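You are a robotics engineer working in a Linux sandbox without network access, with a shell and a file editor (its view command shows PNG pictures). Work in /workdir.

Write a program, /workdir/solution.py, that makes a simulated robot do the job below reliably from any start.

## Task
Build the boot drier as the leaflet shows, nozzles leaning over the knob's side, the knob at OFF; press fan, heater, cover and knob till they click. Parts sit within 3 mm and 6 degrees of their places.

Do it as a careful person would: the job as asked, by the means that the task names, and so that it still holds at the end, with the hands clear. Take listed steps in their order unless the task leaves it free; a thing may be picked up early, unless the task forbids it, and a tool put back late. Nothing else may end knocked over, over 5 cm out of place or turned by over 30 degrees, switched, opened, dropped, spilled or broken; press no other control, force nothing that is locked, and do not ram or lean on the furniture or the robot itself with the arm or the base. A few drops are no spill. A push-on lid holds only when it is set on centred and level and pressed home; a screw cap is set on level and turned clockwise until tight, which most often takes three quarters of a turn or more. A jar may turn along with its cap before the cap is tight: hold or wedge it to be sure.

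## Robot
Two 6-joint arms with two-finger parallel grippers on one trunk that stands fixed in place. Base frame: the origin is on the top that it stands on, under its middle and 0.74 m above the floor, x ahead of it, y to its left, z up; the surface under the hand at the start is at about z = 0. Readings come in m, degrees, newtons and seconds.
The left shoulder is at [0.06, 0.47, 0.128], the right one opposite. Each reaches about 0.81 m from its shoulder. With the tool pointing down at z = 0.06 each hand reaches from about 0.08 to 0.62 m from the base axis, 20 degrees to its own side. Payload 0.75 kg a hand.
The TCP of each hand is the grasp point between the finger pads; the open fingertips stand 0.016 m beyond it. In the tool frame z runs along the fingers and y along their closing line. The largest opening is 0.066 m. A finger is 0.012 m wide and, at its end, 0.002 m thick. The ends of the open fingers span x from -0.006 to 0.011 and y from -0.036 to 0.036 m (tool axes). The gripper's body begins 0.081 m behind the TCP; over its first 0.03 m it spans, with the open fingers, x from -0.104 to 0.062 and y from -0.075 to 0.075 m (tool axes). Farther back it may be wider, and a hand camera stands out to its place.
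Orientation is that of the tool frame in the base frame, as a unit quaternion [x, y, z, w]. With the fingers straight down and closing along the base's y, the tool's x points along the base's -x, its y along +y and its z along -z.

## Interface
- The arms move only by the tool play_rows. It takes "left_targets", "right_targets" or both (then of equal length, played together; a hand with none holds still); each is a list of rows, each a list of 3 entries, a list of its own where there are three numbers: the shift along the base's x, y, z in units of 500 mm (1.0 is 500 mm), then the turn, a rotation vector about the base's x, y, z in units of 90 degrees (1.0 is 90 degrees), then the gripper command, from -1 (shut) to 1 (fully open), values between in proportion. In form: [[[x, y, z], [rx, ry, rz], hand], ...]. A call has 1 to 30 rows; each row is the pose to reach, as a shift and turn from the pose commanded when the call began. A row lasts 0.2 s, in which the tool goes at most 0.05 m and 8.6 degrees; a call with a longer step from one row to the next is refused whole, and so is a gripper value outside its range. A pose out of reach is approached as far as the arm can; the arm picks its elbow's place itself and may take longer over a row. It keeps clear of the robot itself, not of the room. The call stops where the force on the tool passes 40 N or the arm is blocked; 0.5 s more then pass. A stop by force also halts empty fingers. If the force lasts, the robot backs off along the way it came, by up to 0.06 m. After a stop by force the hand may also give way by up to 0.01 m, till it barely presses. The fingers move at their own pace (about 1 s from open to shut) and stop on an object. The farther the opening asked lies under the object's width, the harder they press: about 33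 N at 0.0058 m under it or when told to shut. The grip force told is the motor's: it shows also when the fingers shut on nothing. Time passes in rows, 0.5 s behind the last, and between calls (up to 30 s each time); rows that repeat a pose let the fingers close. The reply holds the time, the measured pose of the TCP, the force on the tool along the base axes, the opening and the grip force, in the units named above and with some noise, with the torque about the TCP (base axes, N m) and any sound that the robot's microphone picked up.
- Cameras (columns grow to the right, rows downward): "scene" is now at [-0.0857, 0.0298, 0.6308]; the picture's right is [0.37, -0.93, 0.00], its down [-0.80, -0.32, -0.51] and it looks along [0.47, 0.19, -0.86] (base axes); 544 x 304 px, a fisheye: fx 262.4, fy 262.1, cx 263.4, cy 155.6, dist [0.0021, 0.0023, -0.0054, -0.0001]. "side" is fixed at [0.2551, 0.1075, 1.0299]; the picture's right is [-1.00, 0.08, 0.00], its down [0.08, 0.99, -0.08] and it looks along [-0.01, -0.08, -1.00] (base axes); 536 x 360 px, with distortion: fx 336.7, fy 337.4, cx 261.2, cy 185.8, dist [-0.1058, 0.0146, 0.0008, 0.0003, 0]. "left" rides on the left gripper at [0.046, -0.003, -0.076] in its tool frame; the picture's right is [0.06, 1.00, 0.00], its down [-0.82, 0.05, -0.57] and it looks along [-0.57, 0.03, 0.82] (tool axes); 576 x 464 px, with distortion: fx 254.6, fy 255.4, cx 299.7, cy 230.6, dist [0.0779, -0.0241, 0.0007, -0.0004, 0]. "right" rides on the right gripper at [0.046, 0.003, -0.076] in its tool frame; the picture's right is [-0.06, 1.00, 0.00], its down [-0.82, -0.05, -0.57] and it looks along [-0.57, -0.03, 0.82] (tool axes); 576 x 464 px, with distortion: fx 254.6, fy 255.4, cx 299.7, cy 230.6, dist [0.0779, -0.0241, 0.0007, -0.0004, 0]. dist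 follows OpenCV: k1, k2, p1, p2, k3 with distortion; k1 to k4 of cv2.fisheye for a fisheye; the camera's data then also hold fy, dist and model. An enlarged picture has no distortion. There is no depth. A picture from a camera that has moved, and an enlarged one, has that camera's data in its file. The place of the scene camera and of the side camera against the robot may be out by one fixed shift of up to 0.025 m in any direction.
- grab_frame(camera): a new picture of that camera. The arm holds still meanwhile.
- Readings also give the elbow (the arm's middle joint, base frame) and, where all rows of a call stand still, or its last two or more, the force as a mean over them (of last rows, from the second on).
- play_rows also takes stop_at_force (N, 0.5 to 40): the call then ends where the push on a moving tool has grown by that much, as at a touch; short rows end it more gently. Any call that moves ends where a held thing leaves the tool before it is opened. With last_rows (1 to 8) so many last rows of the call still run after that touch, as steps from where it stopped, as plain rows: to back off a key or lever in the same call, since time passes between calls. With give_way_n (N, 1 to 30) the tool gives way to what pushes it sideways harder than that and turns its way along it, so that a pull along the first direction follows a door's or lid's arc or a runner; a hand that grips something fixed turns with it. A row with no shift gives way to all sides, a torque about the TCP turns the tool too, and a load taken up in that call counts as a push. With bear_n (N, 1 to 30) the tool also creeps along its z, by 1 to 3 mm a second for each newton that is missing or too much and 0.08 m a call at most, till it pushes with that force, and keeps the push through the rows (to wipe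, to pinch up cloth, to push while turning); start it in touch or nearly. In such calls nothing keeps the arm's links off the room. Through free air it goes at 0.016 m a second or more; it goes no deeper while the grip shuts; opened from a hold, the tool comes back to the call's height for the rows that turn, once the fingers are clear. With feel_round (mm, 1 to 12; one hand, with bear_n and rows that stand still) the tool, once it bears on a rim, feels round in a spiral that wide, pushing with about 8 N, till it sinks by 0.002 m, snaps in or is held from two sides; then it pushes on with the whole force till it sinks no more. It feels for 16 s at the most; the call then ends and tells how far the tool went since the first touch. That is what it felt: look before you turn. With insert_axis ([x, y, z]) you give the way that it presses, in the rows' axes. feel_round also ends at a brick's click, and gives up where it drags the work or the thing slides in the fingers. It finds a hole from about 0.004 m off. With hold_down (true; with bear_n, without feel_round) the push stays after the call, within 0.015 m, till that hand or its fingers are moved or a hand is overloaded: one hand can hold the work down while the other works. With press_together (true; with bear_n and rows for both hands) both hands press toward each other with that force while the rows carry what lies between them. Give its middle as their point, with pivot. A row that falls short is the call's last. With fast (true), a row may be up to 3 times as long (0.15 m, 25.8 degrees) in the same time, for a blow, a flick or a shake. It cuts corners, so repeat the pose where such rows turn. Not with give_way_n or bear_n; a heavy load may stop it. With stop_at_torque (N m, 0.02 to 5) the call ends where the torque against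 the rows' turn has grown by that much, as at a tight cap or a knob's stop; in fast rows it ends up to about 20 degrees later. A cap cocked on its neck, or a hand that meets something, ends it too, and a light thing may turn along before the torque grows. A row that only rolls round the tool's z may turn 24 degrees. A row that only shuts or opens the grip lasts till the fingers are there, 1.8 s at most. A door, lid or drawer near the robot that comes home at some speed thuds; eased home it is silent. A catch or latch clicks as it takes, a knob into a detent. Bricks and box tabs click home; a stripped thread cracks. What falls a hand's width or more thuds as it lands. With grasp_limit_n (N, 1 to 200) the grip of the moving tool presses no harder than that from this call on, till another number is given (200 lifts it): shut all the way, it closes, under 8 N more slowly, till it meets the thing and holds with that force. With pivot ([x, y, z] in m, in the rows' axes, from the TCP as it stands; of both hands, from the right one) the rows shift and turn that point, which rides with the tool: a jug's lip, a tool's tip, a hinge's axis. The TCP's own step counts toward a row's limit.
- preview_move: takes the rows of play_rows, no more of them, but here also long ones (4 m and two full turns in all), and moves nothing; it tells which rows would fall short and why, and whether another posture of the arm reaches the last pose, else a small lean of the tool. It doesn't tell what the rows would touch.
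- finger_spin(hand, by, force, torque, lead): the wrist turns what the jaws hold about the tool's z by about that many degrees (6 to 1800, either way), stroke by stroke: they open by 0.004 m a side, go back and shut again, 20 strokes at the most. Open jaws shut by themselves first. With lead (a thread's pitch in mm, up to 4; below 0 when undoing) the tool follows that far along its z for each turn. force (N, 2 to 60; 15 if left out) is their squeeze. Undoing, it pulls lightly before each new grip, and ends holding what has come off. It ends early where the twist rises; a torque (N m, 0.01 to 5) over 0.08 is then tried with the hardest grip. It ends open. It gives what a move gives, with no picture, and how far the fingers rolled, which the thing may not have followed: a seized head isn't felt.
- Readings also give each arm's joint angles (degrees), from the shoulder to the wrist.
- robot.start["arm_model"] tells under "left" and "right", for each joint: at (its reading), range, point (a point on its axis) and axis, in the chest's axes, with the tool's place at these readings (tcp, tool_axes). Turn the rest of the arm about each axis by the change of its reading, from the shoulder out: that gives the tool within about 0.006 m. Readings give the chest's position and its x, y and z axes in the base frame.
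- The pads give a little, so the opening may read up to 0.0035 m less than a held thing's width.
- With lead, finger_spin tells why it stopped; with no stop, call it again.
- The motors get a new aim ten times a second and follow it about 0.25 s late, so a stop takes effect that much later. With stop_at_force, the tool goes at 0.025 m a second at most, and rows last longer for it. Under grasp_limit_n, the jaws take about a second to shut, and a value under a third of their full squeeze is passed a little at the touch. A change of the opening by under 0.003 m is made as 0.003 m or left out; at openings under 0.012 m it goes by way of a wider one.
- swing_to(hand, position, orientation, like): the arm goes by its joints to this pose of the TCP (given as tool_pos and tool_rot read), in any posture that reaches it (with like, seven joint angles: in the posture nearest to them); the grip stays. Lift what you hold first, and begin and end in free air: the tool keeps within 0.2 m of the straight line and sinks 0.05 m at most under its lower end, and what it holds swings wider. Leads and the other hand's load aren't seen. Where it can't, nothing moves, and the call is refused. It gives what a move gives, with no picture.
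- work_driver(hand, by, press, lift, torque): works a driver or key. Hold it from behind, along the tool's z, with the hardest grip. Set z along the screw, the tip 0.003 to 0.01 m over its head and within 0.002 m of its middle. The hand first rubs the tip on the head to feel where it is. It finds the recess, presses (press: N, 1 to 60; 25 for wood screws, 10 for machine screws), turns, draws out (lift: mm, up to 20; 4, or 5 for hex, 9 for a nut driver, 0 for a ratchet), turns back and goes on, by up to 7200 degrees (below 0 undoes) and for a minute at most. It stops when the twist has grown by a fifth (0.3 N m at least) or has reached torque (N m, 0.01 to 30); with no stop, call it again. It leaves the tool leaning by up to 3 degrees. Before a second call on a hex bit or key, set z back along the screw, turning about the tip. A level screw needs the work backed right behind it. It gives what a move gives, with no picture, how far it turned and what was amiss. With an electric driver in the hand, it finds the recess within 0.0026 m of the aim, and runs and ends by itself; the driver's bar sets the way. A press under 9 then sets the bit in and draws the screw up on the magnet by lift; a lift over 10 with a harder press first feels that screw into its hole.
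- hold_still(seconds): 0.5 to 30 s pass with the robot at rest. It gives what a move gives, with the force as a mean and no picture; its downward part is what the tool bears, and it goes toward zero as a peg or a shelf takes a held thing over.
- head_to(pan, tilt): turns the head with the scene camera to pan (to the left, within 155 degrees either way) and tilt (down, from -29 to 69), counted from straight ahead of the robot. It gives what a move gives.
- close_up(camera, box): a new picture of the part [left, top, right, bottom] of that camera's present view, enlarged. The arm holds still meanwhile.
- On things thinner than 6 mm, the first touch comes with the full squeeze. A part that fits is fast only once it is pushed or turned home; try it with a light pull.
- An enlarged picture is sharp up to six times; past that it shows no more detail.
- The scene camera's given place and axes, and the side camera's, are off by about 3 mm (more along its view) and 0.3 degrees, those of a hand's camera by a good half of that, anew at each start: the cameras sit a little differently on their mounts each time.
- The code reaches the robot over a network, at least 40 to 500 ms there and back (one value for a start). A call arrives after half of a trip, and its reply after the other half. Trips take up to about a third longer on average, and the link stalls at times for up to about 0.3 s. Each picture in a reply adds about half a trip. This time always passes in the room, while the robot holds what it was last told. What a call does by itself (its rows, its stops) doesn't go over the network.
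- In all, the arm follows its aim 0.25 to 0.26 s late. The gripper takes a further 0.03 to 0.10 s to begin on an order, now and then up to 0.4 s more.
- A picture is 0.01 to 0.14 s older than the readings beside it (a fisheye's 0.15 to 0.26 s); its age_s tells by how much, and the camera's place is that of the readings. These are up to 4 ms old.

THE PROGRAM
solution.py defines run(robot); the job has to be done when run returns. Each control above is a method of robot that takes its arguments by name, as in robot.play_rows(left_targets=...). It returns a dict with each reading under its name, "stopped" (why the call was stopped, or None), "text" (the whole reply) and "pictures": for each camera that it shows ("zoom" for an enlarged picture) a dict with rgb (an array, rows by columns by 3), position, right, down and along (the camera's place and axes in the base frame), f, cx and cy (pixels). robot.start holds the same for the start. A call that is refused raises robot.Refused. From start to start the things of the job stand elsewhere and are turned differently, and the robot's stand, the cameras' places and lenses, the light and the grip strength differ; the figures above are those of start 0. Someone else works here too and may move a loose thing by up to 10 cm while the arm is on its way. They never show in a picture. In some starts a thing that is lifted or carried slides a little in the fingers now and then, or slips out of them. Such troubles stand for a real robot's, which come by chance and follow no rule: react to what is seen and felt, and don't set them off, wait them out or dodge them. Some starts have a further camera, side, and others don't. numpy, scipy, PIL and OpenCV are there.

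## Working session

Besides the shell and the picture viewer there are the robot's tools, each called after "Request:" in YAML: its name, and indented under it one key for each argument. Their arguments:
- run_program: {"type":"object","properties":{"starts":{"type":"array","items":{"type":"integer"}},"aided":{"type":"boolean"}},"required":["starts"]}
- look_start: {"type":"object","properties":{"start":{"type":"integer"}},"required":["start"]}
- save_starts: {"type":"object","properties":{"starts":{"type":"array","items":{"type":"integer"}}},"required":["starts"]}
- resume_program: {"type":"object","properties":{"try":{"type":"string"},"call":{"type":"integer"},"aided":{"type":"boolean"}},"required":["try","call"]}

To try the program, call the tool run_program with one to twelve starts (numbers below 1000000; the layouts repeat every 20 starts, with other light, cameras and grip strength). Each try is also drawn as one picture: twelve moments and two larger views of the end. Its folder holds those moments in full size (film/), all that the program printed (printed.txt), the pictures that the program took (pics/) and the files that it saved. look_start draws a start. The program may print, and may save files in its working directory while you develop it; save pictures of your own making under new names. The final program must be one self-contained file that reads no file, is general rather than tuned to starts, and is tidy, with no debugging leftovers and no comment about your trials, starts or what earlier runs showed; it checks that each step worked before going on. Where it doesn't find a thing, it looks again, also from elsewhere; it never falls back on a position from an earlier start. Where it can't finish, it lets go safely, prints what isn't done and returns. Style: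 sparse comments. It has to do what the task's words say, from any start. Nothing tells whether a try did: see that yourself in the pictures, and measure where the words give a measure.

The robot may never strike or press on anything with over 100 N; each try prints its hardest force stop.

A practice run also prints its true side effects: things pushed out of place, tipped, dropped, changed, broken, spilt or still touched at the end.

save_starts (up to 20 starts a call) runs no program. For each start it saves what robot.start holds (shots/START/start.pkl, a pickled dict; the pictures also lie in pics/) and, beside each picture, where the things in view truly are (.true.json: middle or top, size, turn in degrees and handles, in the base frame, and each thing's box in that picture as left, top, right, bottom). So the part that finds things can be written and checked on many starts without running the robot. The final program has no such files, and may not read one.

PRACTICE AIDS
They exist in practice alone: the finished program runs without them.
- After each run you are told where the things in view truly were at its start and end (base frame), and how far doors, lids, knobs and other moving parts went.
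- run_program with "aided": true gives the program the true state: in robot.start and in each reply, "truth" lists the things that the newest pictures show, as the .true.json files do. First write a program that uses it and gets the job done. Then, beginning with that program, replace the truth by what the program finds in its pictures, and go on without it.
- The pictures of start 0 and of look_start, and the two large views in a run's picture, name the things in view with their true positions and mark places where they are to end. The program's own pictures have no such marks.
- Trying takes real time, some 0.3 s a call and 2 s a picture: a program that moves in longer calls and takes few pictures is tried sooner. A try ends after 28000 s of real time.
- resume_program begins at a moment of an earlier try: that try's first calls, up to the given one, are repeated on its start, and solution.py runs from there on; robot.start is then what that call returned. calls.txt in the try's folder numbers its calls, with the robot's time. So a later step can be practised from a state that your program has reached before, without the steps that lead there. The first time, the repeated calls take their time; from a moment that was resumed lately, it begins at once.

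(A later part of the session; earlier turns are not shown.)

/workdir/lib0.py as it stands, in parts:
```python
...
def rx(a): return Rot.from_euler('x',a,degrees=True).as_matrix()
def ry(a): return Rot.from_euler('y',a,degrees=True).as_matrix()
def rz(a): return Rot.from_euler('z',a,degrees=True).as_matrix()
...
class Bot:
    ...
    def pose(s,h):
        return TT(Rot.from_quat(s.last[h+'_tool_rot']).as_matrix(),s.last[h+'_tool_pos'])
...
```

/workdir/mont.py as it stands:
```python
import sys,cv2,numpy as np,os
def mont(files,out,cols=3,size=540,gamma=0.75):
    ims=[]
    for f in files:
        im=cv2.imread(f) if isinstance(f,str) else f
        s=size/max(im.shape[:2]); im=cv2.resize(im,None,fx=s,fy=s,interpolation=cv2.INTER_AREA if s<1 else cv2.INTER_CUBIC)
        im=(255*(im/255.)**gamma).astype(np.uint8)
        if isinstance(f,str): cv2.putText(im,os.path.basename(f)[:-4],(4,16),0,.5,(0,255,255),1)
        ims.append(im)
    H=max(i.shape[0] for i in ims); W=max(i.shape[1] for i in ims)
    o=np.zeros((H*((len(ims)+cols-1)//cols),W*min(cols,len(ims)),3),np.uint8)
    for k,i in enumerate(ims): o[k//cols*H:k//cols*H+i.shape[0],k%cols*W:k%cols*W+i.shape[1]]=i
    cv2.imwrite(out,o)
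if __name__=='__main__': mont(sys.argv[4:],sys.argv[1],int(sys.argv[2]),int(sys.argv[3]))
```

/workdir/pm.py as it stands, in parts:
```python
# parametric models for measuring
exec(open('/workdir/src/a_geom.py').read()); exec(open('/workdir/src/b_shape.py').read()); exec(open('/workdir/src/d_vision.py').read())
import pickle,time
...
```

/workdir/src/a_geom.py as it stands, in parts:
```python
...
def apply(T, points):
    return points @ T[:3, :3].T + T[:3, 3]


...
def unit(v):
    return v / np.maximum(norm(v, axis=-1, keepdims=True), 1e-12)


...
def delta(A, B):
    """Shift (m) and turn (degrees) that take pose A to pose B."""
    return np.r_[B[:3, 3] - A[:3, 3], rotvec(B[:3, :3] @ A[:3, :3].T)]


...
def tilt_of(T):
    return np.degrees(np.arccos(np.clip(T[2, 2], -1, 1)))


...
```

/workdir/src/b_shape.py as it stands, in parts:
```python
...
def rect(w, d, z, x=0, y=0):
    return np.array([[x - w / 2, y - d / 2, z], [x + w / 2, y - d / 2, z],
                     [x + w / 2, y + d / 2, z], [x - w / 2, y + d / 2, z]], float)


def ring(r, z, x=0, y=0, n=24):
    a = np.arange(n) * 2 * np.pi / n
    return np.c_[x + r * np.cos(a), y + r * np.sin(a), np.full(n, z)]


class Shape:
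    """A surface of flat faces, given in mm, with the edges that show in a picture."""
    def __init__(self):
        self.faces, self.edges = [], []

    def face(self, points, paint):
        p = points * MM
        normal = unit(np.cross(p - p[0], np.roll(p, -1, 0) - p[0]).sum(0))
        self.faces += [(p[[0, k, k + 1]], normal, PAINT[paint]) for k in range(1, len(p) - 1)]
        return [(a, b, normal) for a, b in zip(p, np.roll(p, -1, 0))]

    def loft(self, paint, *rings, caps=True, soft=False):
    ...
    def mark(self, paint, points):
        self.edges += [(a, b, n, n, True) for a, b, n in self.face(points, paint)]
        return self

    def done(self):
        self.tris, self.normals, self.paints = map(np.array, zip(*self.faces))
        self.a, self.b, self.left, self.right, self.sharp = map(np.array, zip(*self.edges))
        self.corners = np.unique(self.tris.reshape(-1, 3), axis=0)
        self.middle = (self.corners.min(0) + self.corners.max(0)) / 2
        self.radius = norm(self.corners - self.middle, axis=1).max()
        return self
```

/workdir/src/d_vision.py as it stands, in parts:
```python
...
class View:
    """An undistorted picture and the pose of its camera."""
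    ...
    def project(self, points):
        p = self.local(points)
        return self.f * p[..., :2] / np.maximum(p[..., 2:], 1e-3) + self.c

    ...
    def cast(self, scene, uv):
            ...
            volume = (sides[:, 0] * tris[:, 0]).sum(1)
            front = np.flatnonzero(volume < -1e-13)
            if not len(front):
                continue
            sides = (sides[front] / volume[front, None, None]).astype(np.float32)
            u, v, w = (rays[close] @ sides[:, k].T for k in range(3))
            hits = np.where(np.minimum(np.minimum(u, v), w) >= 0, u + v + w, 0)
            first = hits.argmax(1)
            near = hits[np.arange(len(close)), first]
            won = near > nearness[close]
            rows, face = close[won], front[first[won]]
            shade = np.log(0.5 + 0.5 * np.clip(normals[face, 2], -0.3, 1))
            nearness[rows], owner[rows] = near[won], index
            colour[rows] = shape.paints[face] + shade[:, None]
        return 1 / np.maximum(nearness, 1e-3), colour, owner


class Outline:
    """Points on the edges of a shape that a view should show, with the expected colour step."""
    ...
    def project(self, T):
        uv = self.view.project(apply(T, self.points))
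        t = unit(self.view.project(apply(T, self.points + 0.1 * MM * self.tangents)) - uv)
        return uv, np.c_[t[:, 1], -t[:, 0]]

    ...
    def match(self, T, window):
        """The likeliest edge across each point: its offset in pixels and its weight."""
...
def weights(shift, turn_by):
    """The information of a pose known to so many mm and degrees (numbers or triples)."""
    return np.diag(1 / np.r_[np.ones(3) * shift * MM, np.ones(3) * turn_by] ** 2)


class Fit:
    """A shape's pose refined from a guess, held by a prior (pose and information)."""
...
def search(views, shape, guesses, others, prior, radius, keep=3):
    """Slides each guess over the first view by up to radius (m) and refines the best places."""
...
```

View /workdir/v/a.png

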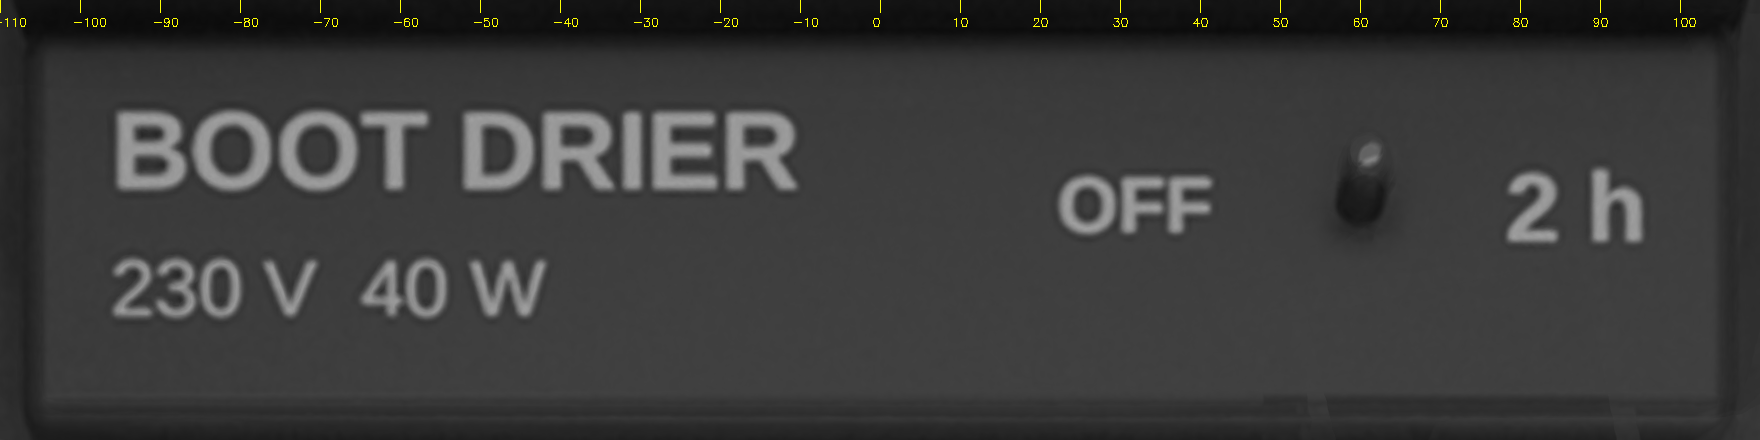

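View /workdir/v/b.png

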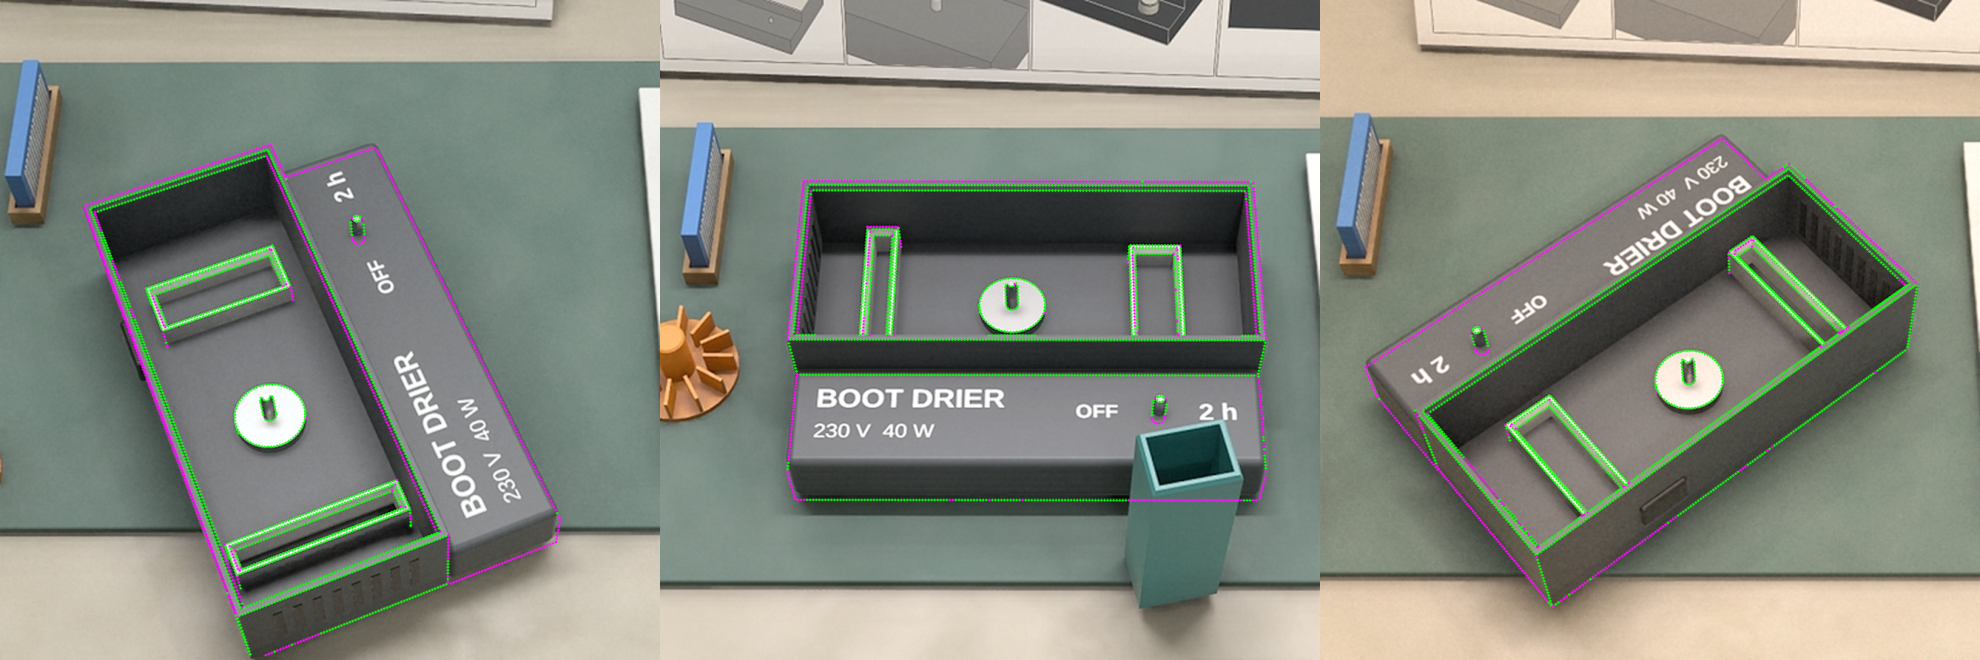

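```bash
cd /workdir && cat > src/c_parts.py <<'E'


# ---------------------------------------------------------------- the kit (mm)

PAD = np.array([1.7, 0, 8]) * MM
HALF_TURN = (EYE, pose(rz(180)))
AROUND = range(-180, 180, 15)
FROM_ABOVE = (-45, -30, -20, -10, 0, 10, 20, 30, 45)


def span(x0, x1, y0, y1, z):
    return rect(x1 - x0, y1 - y0, z, (x0 + x1) / 2, (y0 + y1) / 2)


def block(w, d, z0, z1, x=0, y=0):
    return np.array([[x, y, (z0 + z1) / 2], [w / 2, d / 2, (z1 - z0) / 2]]) * MM


def socket(shape, paint, w, d, z0, z1, x=0, flat=1.5, wall=3.0, lead=3.0):
    steps = ((0, z0), (0, z1), (flat, z1), (wall, z1 - lead), (wall, z0))
    return shape.loft(paint, *[rect(w - 2 * i, d - 2 * i, z, x) for i, z in steps], caps=False)


def rounded(shape, paint, w, d, z0, z1, r, y=0):
    steps = ((0, z0), (0, z1 - r), (0.3 * r, z1 - 0.3 * r), (r, z1))
    return shape.loft(paint, *[rect(w - 2 * i, d - 2 * i, z, 0, y) for i, z in steps], soft=True)


def grille(shape, paint, x, count, pitch, width, z0, z1):
    for side in (1, -1):
        for y in (np.arange(count) - (count - 1) / 2) * pitch:
            a, b = y - width / 2, y + width / 2
            shape.mark(paint, np.array([[x, a, z0], [x, b, z0], [x, b, z1], [x, a, z1]]) * [side, side, 1])
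    return shape


def pinches(points, heading, width, leans):
    """Grasps (tool pose in the part, width) that close along a level heading of the part."""
    turns = [rz(heading - 90 + flip) @ ry(180 + lean) for flip in (0, 180) for lean in leans]
    return [(pose(R, np.array(p) * MM - R @ PAD), width * MM) for p in points for R in turns]


class Kind:
    """How a sort of thing looks, what room it takes, how it can rest and how it can be held."""

    def __init__(self, shape, paint, blocks, rests=(), twins=(EYE,), grasps=()):
        self.shape, self.paint, self.blocks = shape.done(), paint, np.array(blocks)
        self.twins, self.grasps = twins, list(grasps)
        self.rests = []
        for R in (np.eye(3), *rests):
            lowest, middle = (shape.corners @ R[2]).min(), R @ shape.middle
            self.rests.append(pose(R, (-middle[0], -middle[1], -lowest)))


def make_board():
    shape = Shape().loft('board', rect(270, 700, -6), rect(270, 700, 0))
    shape.backdrop = True
    return Kind(shape, 'board', [block(270, 700, -30, 0)])


def make_stand():
    return Kind(socket(Shape(), 'wood', 79.2, 15.2, 0, 10), 'wood', [block(80, 16, 0, 10)])


def make_leaflet():
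    def slab(z):
        return rect(4, 420, z, z * 0.7)
    steps = [block(200, 420, z, z + 20, 98 + z * 0.7) for z in range(0, 265, 20)]
    return Kind(Shape().loft('white', slab(0), slab(265)), 'white', steps)


def make_case():
    shape = socket(Shape(), 'dark', 215.2, 91.2, 0, 55, flat=2.4, wall=3.6, lead=2.4)
    shape.face(rect(208, 84, 10), 'dark')
    rounded(shape, 'dark', 216, 52.4, 0, 34, 3, -71.8)
    socket(shape, 'grey', 15.2, 79.2, 10, 28, -72)
    socket(shape, 'grey', 25.2, 63.2, 10, 24, 62)
    shape.loft('steel', ring(16, 10, -8), ring(16, 18, -8), caps=False).mark('white', ring(16, 18, -8))
    for x, y, z0, z1 in ((-8, 0, 18, 35), (60, -70, 34, 44)):
        shape.loft('steel', *[ring(r, z, x, y, 12) for r, z in ((3, z0), (3, z1 - 2), (1.5, z1))], soft=True)
        shape.mark('white', ring(1.5, z1 + 0.02, x, y, 12))
    strokes = [(x, x + 2, -68.5, -59) for x in (-95.1, -61.7, -51.9, -42, -32.1, -28.3, -19.2)]
    strokes += [(-28.3, -20.9, y, y + 1.6) for y in (-68.5, -64.5, -60.6)]
    strokes += [(-64.6, -56.7, -60.6, -59), (78.5, 84.3, -75, -73.7), (89.2, 90.9, -74.9, -66.3),
                (93.2, 94.9, -74.9, -70)]
    for x in (30.3, 36.2):
        strokes += [(x, x + 1.5, -73.9, -67.2), (x, x + 4.9, -68.4, -67.2), (x, x + 4.9, -71.4, -70.2)]
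    for stroke in strokes:
        shape.mark('white', span(*stroke, 34.4))
    for x, y, r in ((-81.05, -63.75, 4.85), (-70.3, -63.75, 4.85), (25.85, -70.6, 3.4)):
        shape.mark('white', ring(r, 34.4, x, y, 16)).mark('dark', ring(0.63 * r, 34.42, x, y, 12))
    walls = [block(216, 4, 0, 55, 0, y) for y in (-44, 44)] + [block(4, 92, 0, 55, x) for x in (-106, 106)]
    return Kind(shape, 'dark', walls + [
        block(216, 98, 0, 10), block(216, 52, 0, 34, 0, -72), block(15, 79, 0, 28, -72),
        block(25, 63, 0, 24, 62), block(6, 6, 0, 35, -8), block(6, 6, 0, 44, 60, -70)])


def make_filter():
    shape = Shape().loft('blue', rect(6, 70, 0), rect(8, 72, 2), rect(8, 72, 35))
    return Kind(grille(shape, 'grey', 4.3, 18, 3.55, 2.7, 5, 30), 'blue', [block(8, 72, 0, 35)],
                (ry(90), rx(180)), HALF_TURN, pinches([(0, 0, 29.5)], 0, 8, FROM_ABOVE))


def make_heater():
    shape = Shape().loft('red', rect(17.2, 55.2, 0), rect(18, 56, 0.6), rect(18, 56, 34))
    grasps = pinches([(0, 0, 26)], 0, 18, FROM_ABOVE) + pinches([(0, 0, 17)], 0, 18, AROUND)
    grasps += pinches([(-3.5, 0, 20), (3.5, 0, 20)], 90, 56, range(-175, 180, 10))
    return Kind(grille(shape, 'white', 9.4, 14, 3.4, 1.5, 13.2, 30.8), 'red', [block(18, 56, 0, 34)],
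                (ry(90), rx(180), rx(90)), HALF_TURN, grasps)


def make_fan():
    shape = Shape().loft('orange', ring(29, 0, n=36), ring(29, 3, n=36))
    shape.loft('orange', ring(8, 3), ring(8, 28), ring(7, 29))
    for a in range(0, 360, 30):
        shape.loft('orange', *[span(14, 28.5, -0.8, 0.8, z) @ rz(a).T for z in (3, 15)])
    grasps = [g for a in range(0, 180, 30) for g in pinches([(0, 0, 23)], a, 16, FROM_ABOVE)]
    return Kind(shape, 'orange', [block(58, 34, 0, 15), block(34, 58, 0, 15), block(16, 16, 0, 29)],
                (rx(147), rx(90)), [pose(rz(a)) for a in range(0, 360, 30)], grasps)


def make_cover():
    shape = Shape().loft('white', rect(216, 92, 7.2), rect(216, 92, 10.2))
    shape.loft('grey', rect(204, 80, 0), rect(206.8, 82.8, 3), rect(206.8, 82.8, 7.2), soft=True)
    for x in (-60, 60):
        socket(shape, 'grey', 43.2, 35.2, 10.2, 32.5, x)
        for k in range(-2, 3):
            shape.mark('vent', rect(3.6, 20, 10.6, x + 6 * k))
    rounded(shape, 'white', 36, 12, 10.2, 26.8, 2)
    blocks = [block(216, 92, 0, 10), block(36, 12, 0, 27), block(43, 35, 0, 32, -60), block(43, 35, 0, 32, 60)]
    grasps = pinches([(0, 0, 21.5)], 90, 12, FROM_ABOVE[1:-1]) + pinches([(0, 0, 21.5)], 0, 36, FROM_ABOVE)
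    return Kind(shape, 'white', blocks, (), HALF_TURN, grasps)


def make_tube():
    steps = ((1.2, 0), (0, 2.4), (0, 107.6), (1.2, 110), (3, 110), (3, 0), (1.2, 0))
    shape = Shape().loft('teal', *[rect(36 - 2 * i, 28 - 2 * i, z) for i, z in steps], caps=False)
    points = [(0, 0, 14), (0, 0, 96)]
    twins = HALF_TURN + (at(0, 0, 110, rx(180)), at(0, 0, 110, ry(180)))
    return Kind(shape, 'teal', [block(36, 28, 0, 110)], (rx(90), ry(90)), twins,
                pinches(points, 90, 28, AROUND) + pinches(points, 0, 36, AROUND))


def make_nozzle():
    shape = Shape().loft('dark', rect(43.2, 35.2, 0), rect(43.2, 35.2, 21))
    side = np.array([[-18.2, 21.3], [18.2, 21.3], [17.7, 35.1], [8.3, 51.6], [-19.6, 68], [-32.8, 68],
                     [-37.6, 58.7], [-36.7, 55.8]])
    inward = unit(np.roll(side, -1, 0) - side) @ [[0, 1], [-1, 0]]
    inward = (inward + np.roll(inward, 1, 0)) / (1 + (inward * np.roll(inward, 1, 0)).sum(1))[:, None]
    steps = ((-21.4, 3), (-20.5, 0.9), (-18.4, 0), (18.4, 0), (20.5, 0.9), (21.4, 3))
    shape.loft('dark', *[np.c_[np.full(8, x), side + inward * i] for x, i in steps], soft=True)
    for x in range(-14, 15, 7):
        shape.mark('orange', span(x - 2.05, x + 2.05, -32.7, -20.5, 68.2))
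    grasps = pinches([(0, -3, 41)], 0, 43, AROUND) + pinches([(0, 0, 11)], 90, 35, AROUND)
    return Kind(shape, 'dark', [block(43, 36, 0, 50), block(43, 40, 40, 68, 0, -18)],
                (rx(71), ry(90), ry(-90), rx(-120), rx(-150)), (EYE,), grasps)


def make_knob():
    shape = Shape().loft('white', ring(15, 0, n=32), ring(15, 16.5, n=32), ring(13.5, 18, n=32))
    shape.mark('red', span(-13.7, -1.7, -1.4, 1.4, 18.4))
    grasps = [g for a in range(0, 180, 15) for g in pinches([(0, 0, 11.5)], a, 30, FROM_ABOVE)]
    return Kind(shape, 'white', [block(30, 18, 0, 18), block(18, 30, 0, 18)],
                (rx(180), rx(90), ry(90), ry(-90)), (EYE,), grasps)
E
cat > dev.py <<'E'
import glob,pickle,time,sys,os
for f in sorted(glob.glob('/workdir/src/*.py')): exec(compile(open(f).read(),f,'exec'))
from mont import mont
np.set_printoptions(precision=2,suppress=True,linewidth=180)
def camof(p):
    u,_,v=np.linalg.svd(np.c_[p['right'],p['down'],p['along']]); return pose(u@v,p['position'])
def draw(view,shape,T,others=(),s=2,img=None,col=None):
    im=cv2.resize(view.rgb[:,:,::-1],None,fx=s,fy=s,interpolation=cv2.INTER_CUBIC) if img is None else img
    o=Outline(view,shape,T,others,700)
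    if len(o.points)<2: return im
    uv,n=o.project(T); off,rate=o.match(T,2)
    for p,of,r in zip(uv,off,rate):
        cv2.circle(im,tuple(np.round(((p+.5)*s-.5)*8).astype(int).tolist()),int(6*s),col or((0,255,0) if abs(of)<1.2 and r>.25 else (255,0,255)),-1,cv2.LINE_AA,3)
    return im
U=np.array([1e3,1e3,1e3,1,1,1])
E
python3 - <<'E'
import re
s=open('/workdir/src/b_shape.py').read()
s=s.replace("self.faces, self.edges = [], []","self.faces, self.edges, self.backdrop = [], [], False")
open('/workdir/src/b_shape.py','w').write(s)
s=open('/workdir/src/d_vision.py').read()
s=s.replace("near = hits[np.arange(len(close)), first]\n","near = hits[np.arange(len(close)), first] * (0.7 if index and shape.backdrop else 1)\n")
open('/workdir/src/d_vision.py','w').write(s)
E
cat > t2.py <<'E'
exec(open('dev.py').read())
from scipy.spatial import ConvexHull
K={n:globals()['make_'+n]() for n in 'board stand leaflet case filter heater fan cover tube nozzle knob'.split()}
for n,k in K.items(): print(n,len(k.shape.tris),len(k.grasps))
h=ConvexHull(K['nozzle'].shape.corners[:,1:]); 
for e,s in zip(h.equations,h.simplices): print(np.degrees(np.arctan2(-e[0],-e[1])).round(),h.points[s].ravel()*1000)
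ims=[]
for d,tag in(('21','tile'),('32','air filter'),('32','drier cover'),('22','heater block'),('32','drier case'),('30','toe nozzle')):
    L=pickle.load(open('runs/007_start%s/log.pkl'%d,'rb')); tr={t['name']:t for t in L[0]['truth']}
    r=[r for r in L if r['tag']==tag][-1]; p=r['pictures']['zoom']; v=View(p,camof(p))
    def tp(n,off): t=tr[n]; return pose(rz(t['yaw']),t['centre'])@at(*off)
    B=pose(p=np.r_[tr['drier kit board']['centre'][:2],.006])
    v0=View(L[1]['pictures']['zoom'],v.camera); v1=View(L[2]['pictures']['zoom'],v.camera)
    f=search([v0,v1],K['board'].shape,[B],[],(B,weights(20,1)),.04); sh=f.T@inv(B); print(d,'board',f.score,delta(B,f.T)*U)
    bg=[(K['board'].shape,f.T)]
    if tag=='tile':
        T=sh@tp('drier leaflet',(0,-94.5,-133))@pose(rz(90)); im=draw(v,K['leaflet'].shape,T,col=(255,0,0)); f=Fit([v0,v1],K['leaflet'].shape,T,bg,(T,weights((20,20,1),(1,10,3)))); print(f.score,delta(T,f.T)*U); ims.append(draw(v,K['leaflet'].shape,f.T,img=im)); continue
    n=tag.split()[-1] if tag!='heater block' else 'heater'
    T=sh@tp(tag,dict(filter=(0,0,-17.5),cover=(0,0,-16.2),case=(0,24.5,-27.5),heater=(0,0,0),nozzle=(0,0,0))[n])
    G=[T] if n not in('heater','nozzle') else [pose(rz(a),T[:3,3]*[1,1,0]+[0,0,.003])@K[n].rests[1] for a in range(0,360,10)]
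    if n=='filter': bg.append((K['stand'].shape,f.T@at(70,165,0)))
    f=search([v],K[n].shape,G,bg,None,.015); print(n,f.score,delta(T,f.T)*U,tilt_of(f.T))
    im=draw(v,K[n].shape,f.T,bg,s=4)
    if n=='filter': im=draw(v,*bg[1],[bg[0],(K[n].shape,f.T)],s=4,img=im)
    if n not in('case','cover'):
        c=(v.project(apply(f.T,K[n].shape.middle))*4).astype(int); im=im[max(0,c[1]-450):c[1]+450,max(0,c[0]-450):c[0]+450]
    ims.append(im)
mont(ims,'v/a.png',3,640)
E
python3 t2.py
```

```text
board 12 0
stand 32 0
leaflet 12 0
case 464 0
filter 92 18
heater 76 210
fan 424 108
cover 144 32
tube 48 192
nozzle 114 96
knob 190 216
73.0 [-36.7  55.8 -37.6  58.7]
71.0 [-36.7  55.8 -17.6   0. ]
-88.0 [17.6  0.  18.2 21.3]
0.0 [ 17.6   0.  -17.6   0. ]
-92.0 [17.7 35.1 18.2 21.3]
-120.0 [17.7 35.1  8.3 51.6]
117.0 [-32.7  68.2 -37.6  58.7]
180.0 [-32.7  68.2 -20.5  68.2]
-150.0 [-19.6  68.    8.3  51.6]
-167.0 [-19.6  68.  -20.5  68.2]Traceback (most recent call last):
  File "/workdir/t2.py", line 12, in <module>
    B=pose(p=np.r_[tr['drier kit board']['centre'][:2],.006])
                   ~~^^^^^^^^^^^^^^^^^^^
KeyError: 'drier kit board'
```

View /workdir/v/a.png

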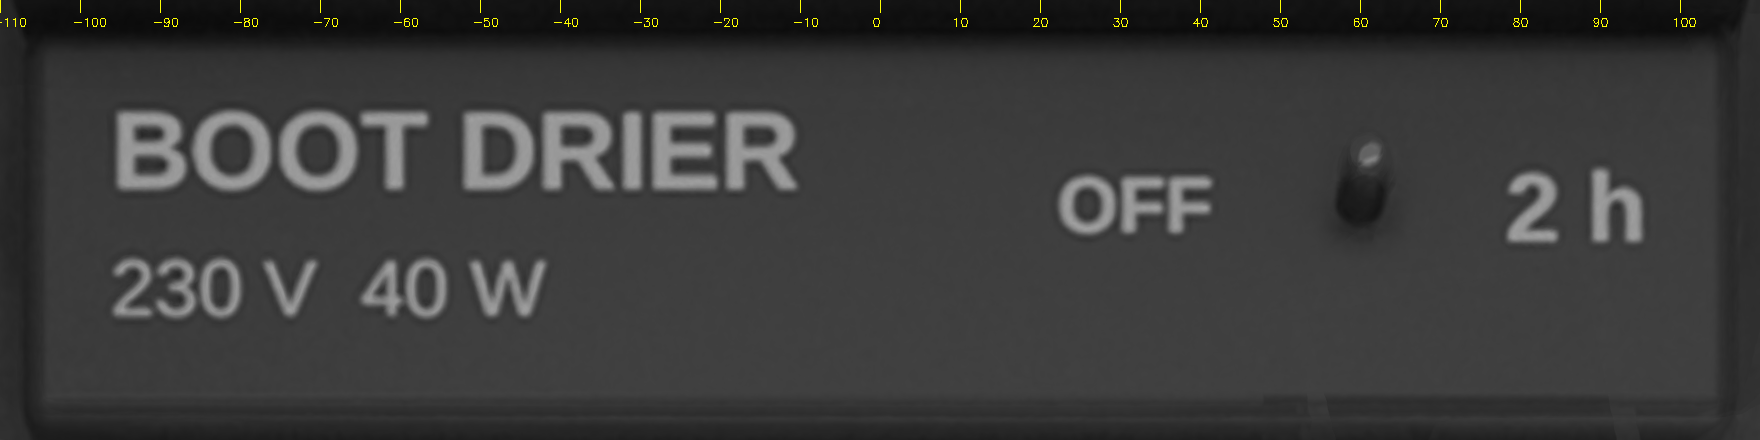

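```bash
cd /workdir && cat >> dev.py <<'E'
import json
def truth(start):
    best=[]
    for c in('side','scene'):
        t=json.load(open('/workdir/shots/%d/pics/000_%s.true.json'%(start%20,c)))['things']
        best+=[x for x in t if not any(x['name']==y['name'] and x['centre']==y['centre'] for y in best)]
    return best
E
sed -i "s/tr={t\['name'\]:t for t in L\[0\]\['truth'\]}/tr={t['name']:t for t in truth(int(d))+L[0]['truth']}/; /ConvexHull/d; /h.equations/d; /len(k.grasps)/d" t2.py && python3 t2.py
```

```text
21 board 0.7166229983288074 [ -0.79 -12.92   5.76   0.13   0.1   -0.09]
0.5241305918715676 [  6.7    0.22   0.26   0.14 -10.06   0.07]
32 board 0.5995536893886249 [-3.3   9.71  3.08 -0.27 -0.47 -0.12]
filter 0.4129919647896166 [ 24.05   9.21 -26.37   0.41  -3.04  -1.09] 3.511335490366979
32 board 0.5995536893886249 [-3.3   9.71  3.08 -0.27 -0.47 -0.12]
cover 0.6567090269483686 [ 2.2  -0.94 -1.95 -0.19 -0.13  0.11] 0.7597827828737619
22 board 0.5949259235886926 [ 0.06 12.46 -2.2  -0.21  0.48  0.06]
heater 0.7040111098043036 [ 15.15  10.72  -1.09  26.7  -88.79  33.87] 90.45536575136215
32 board 0.5995536893886249 [-3.3   9.71  3.08 -0.27 -0.47 -0.12]
case 0.6918377095651651 [-0.82 -0.68  1.24  0.02  0.17 -0.2 ] 0.3978812241222531
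30 board 0.6214776939882399 [ 20.87 -10.4   -4.48  -0.22   0.28  -0.18]
nozzle 0.5875250250256849 [ 29.74  17.39  -1.78  34.47 -60.27  -0.61] 69.08586141639317
```

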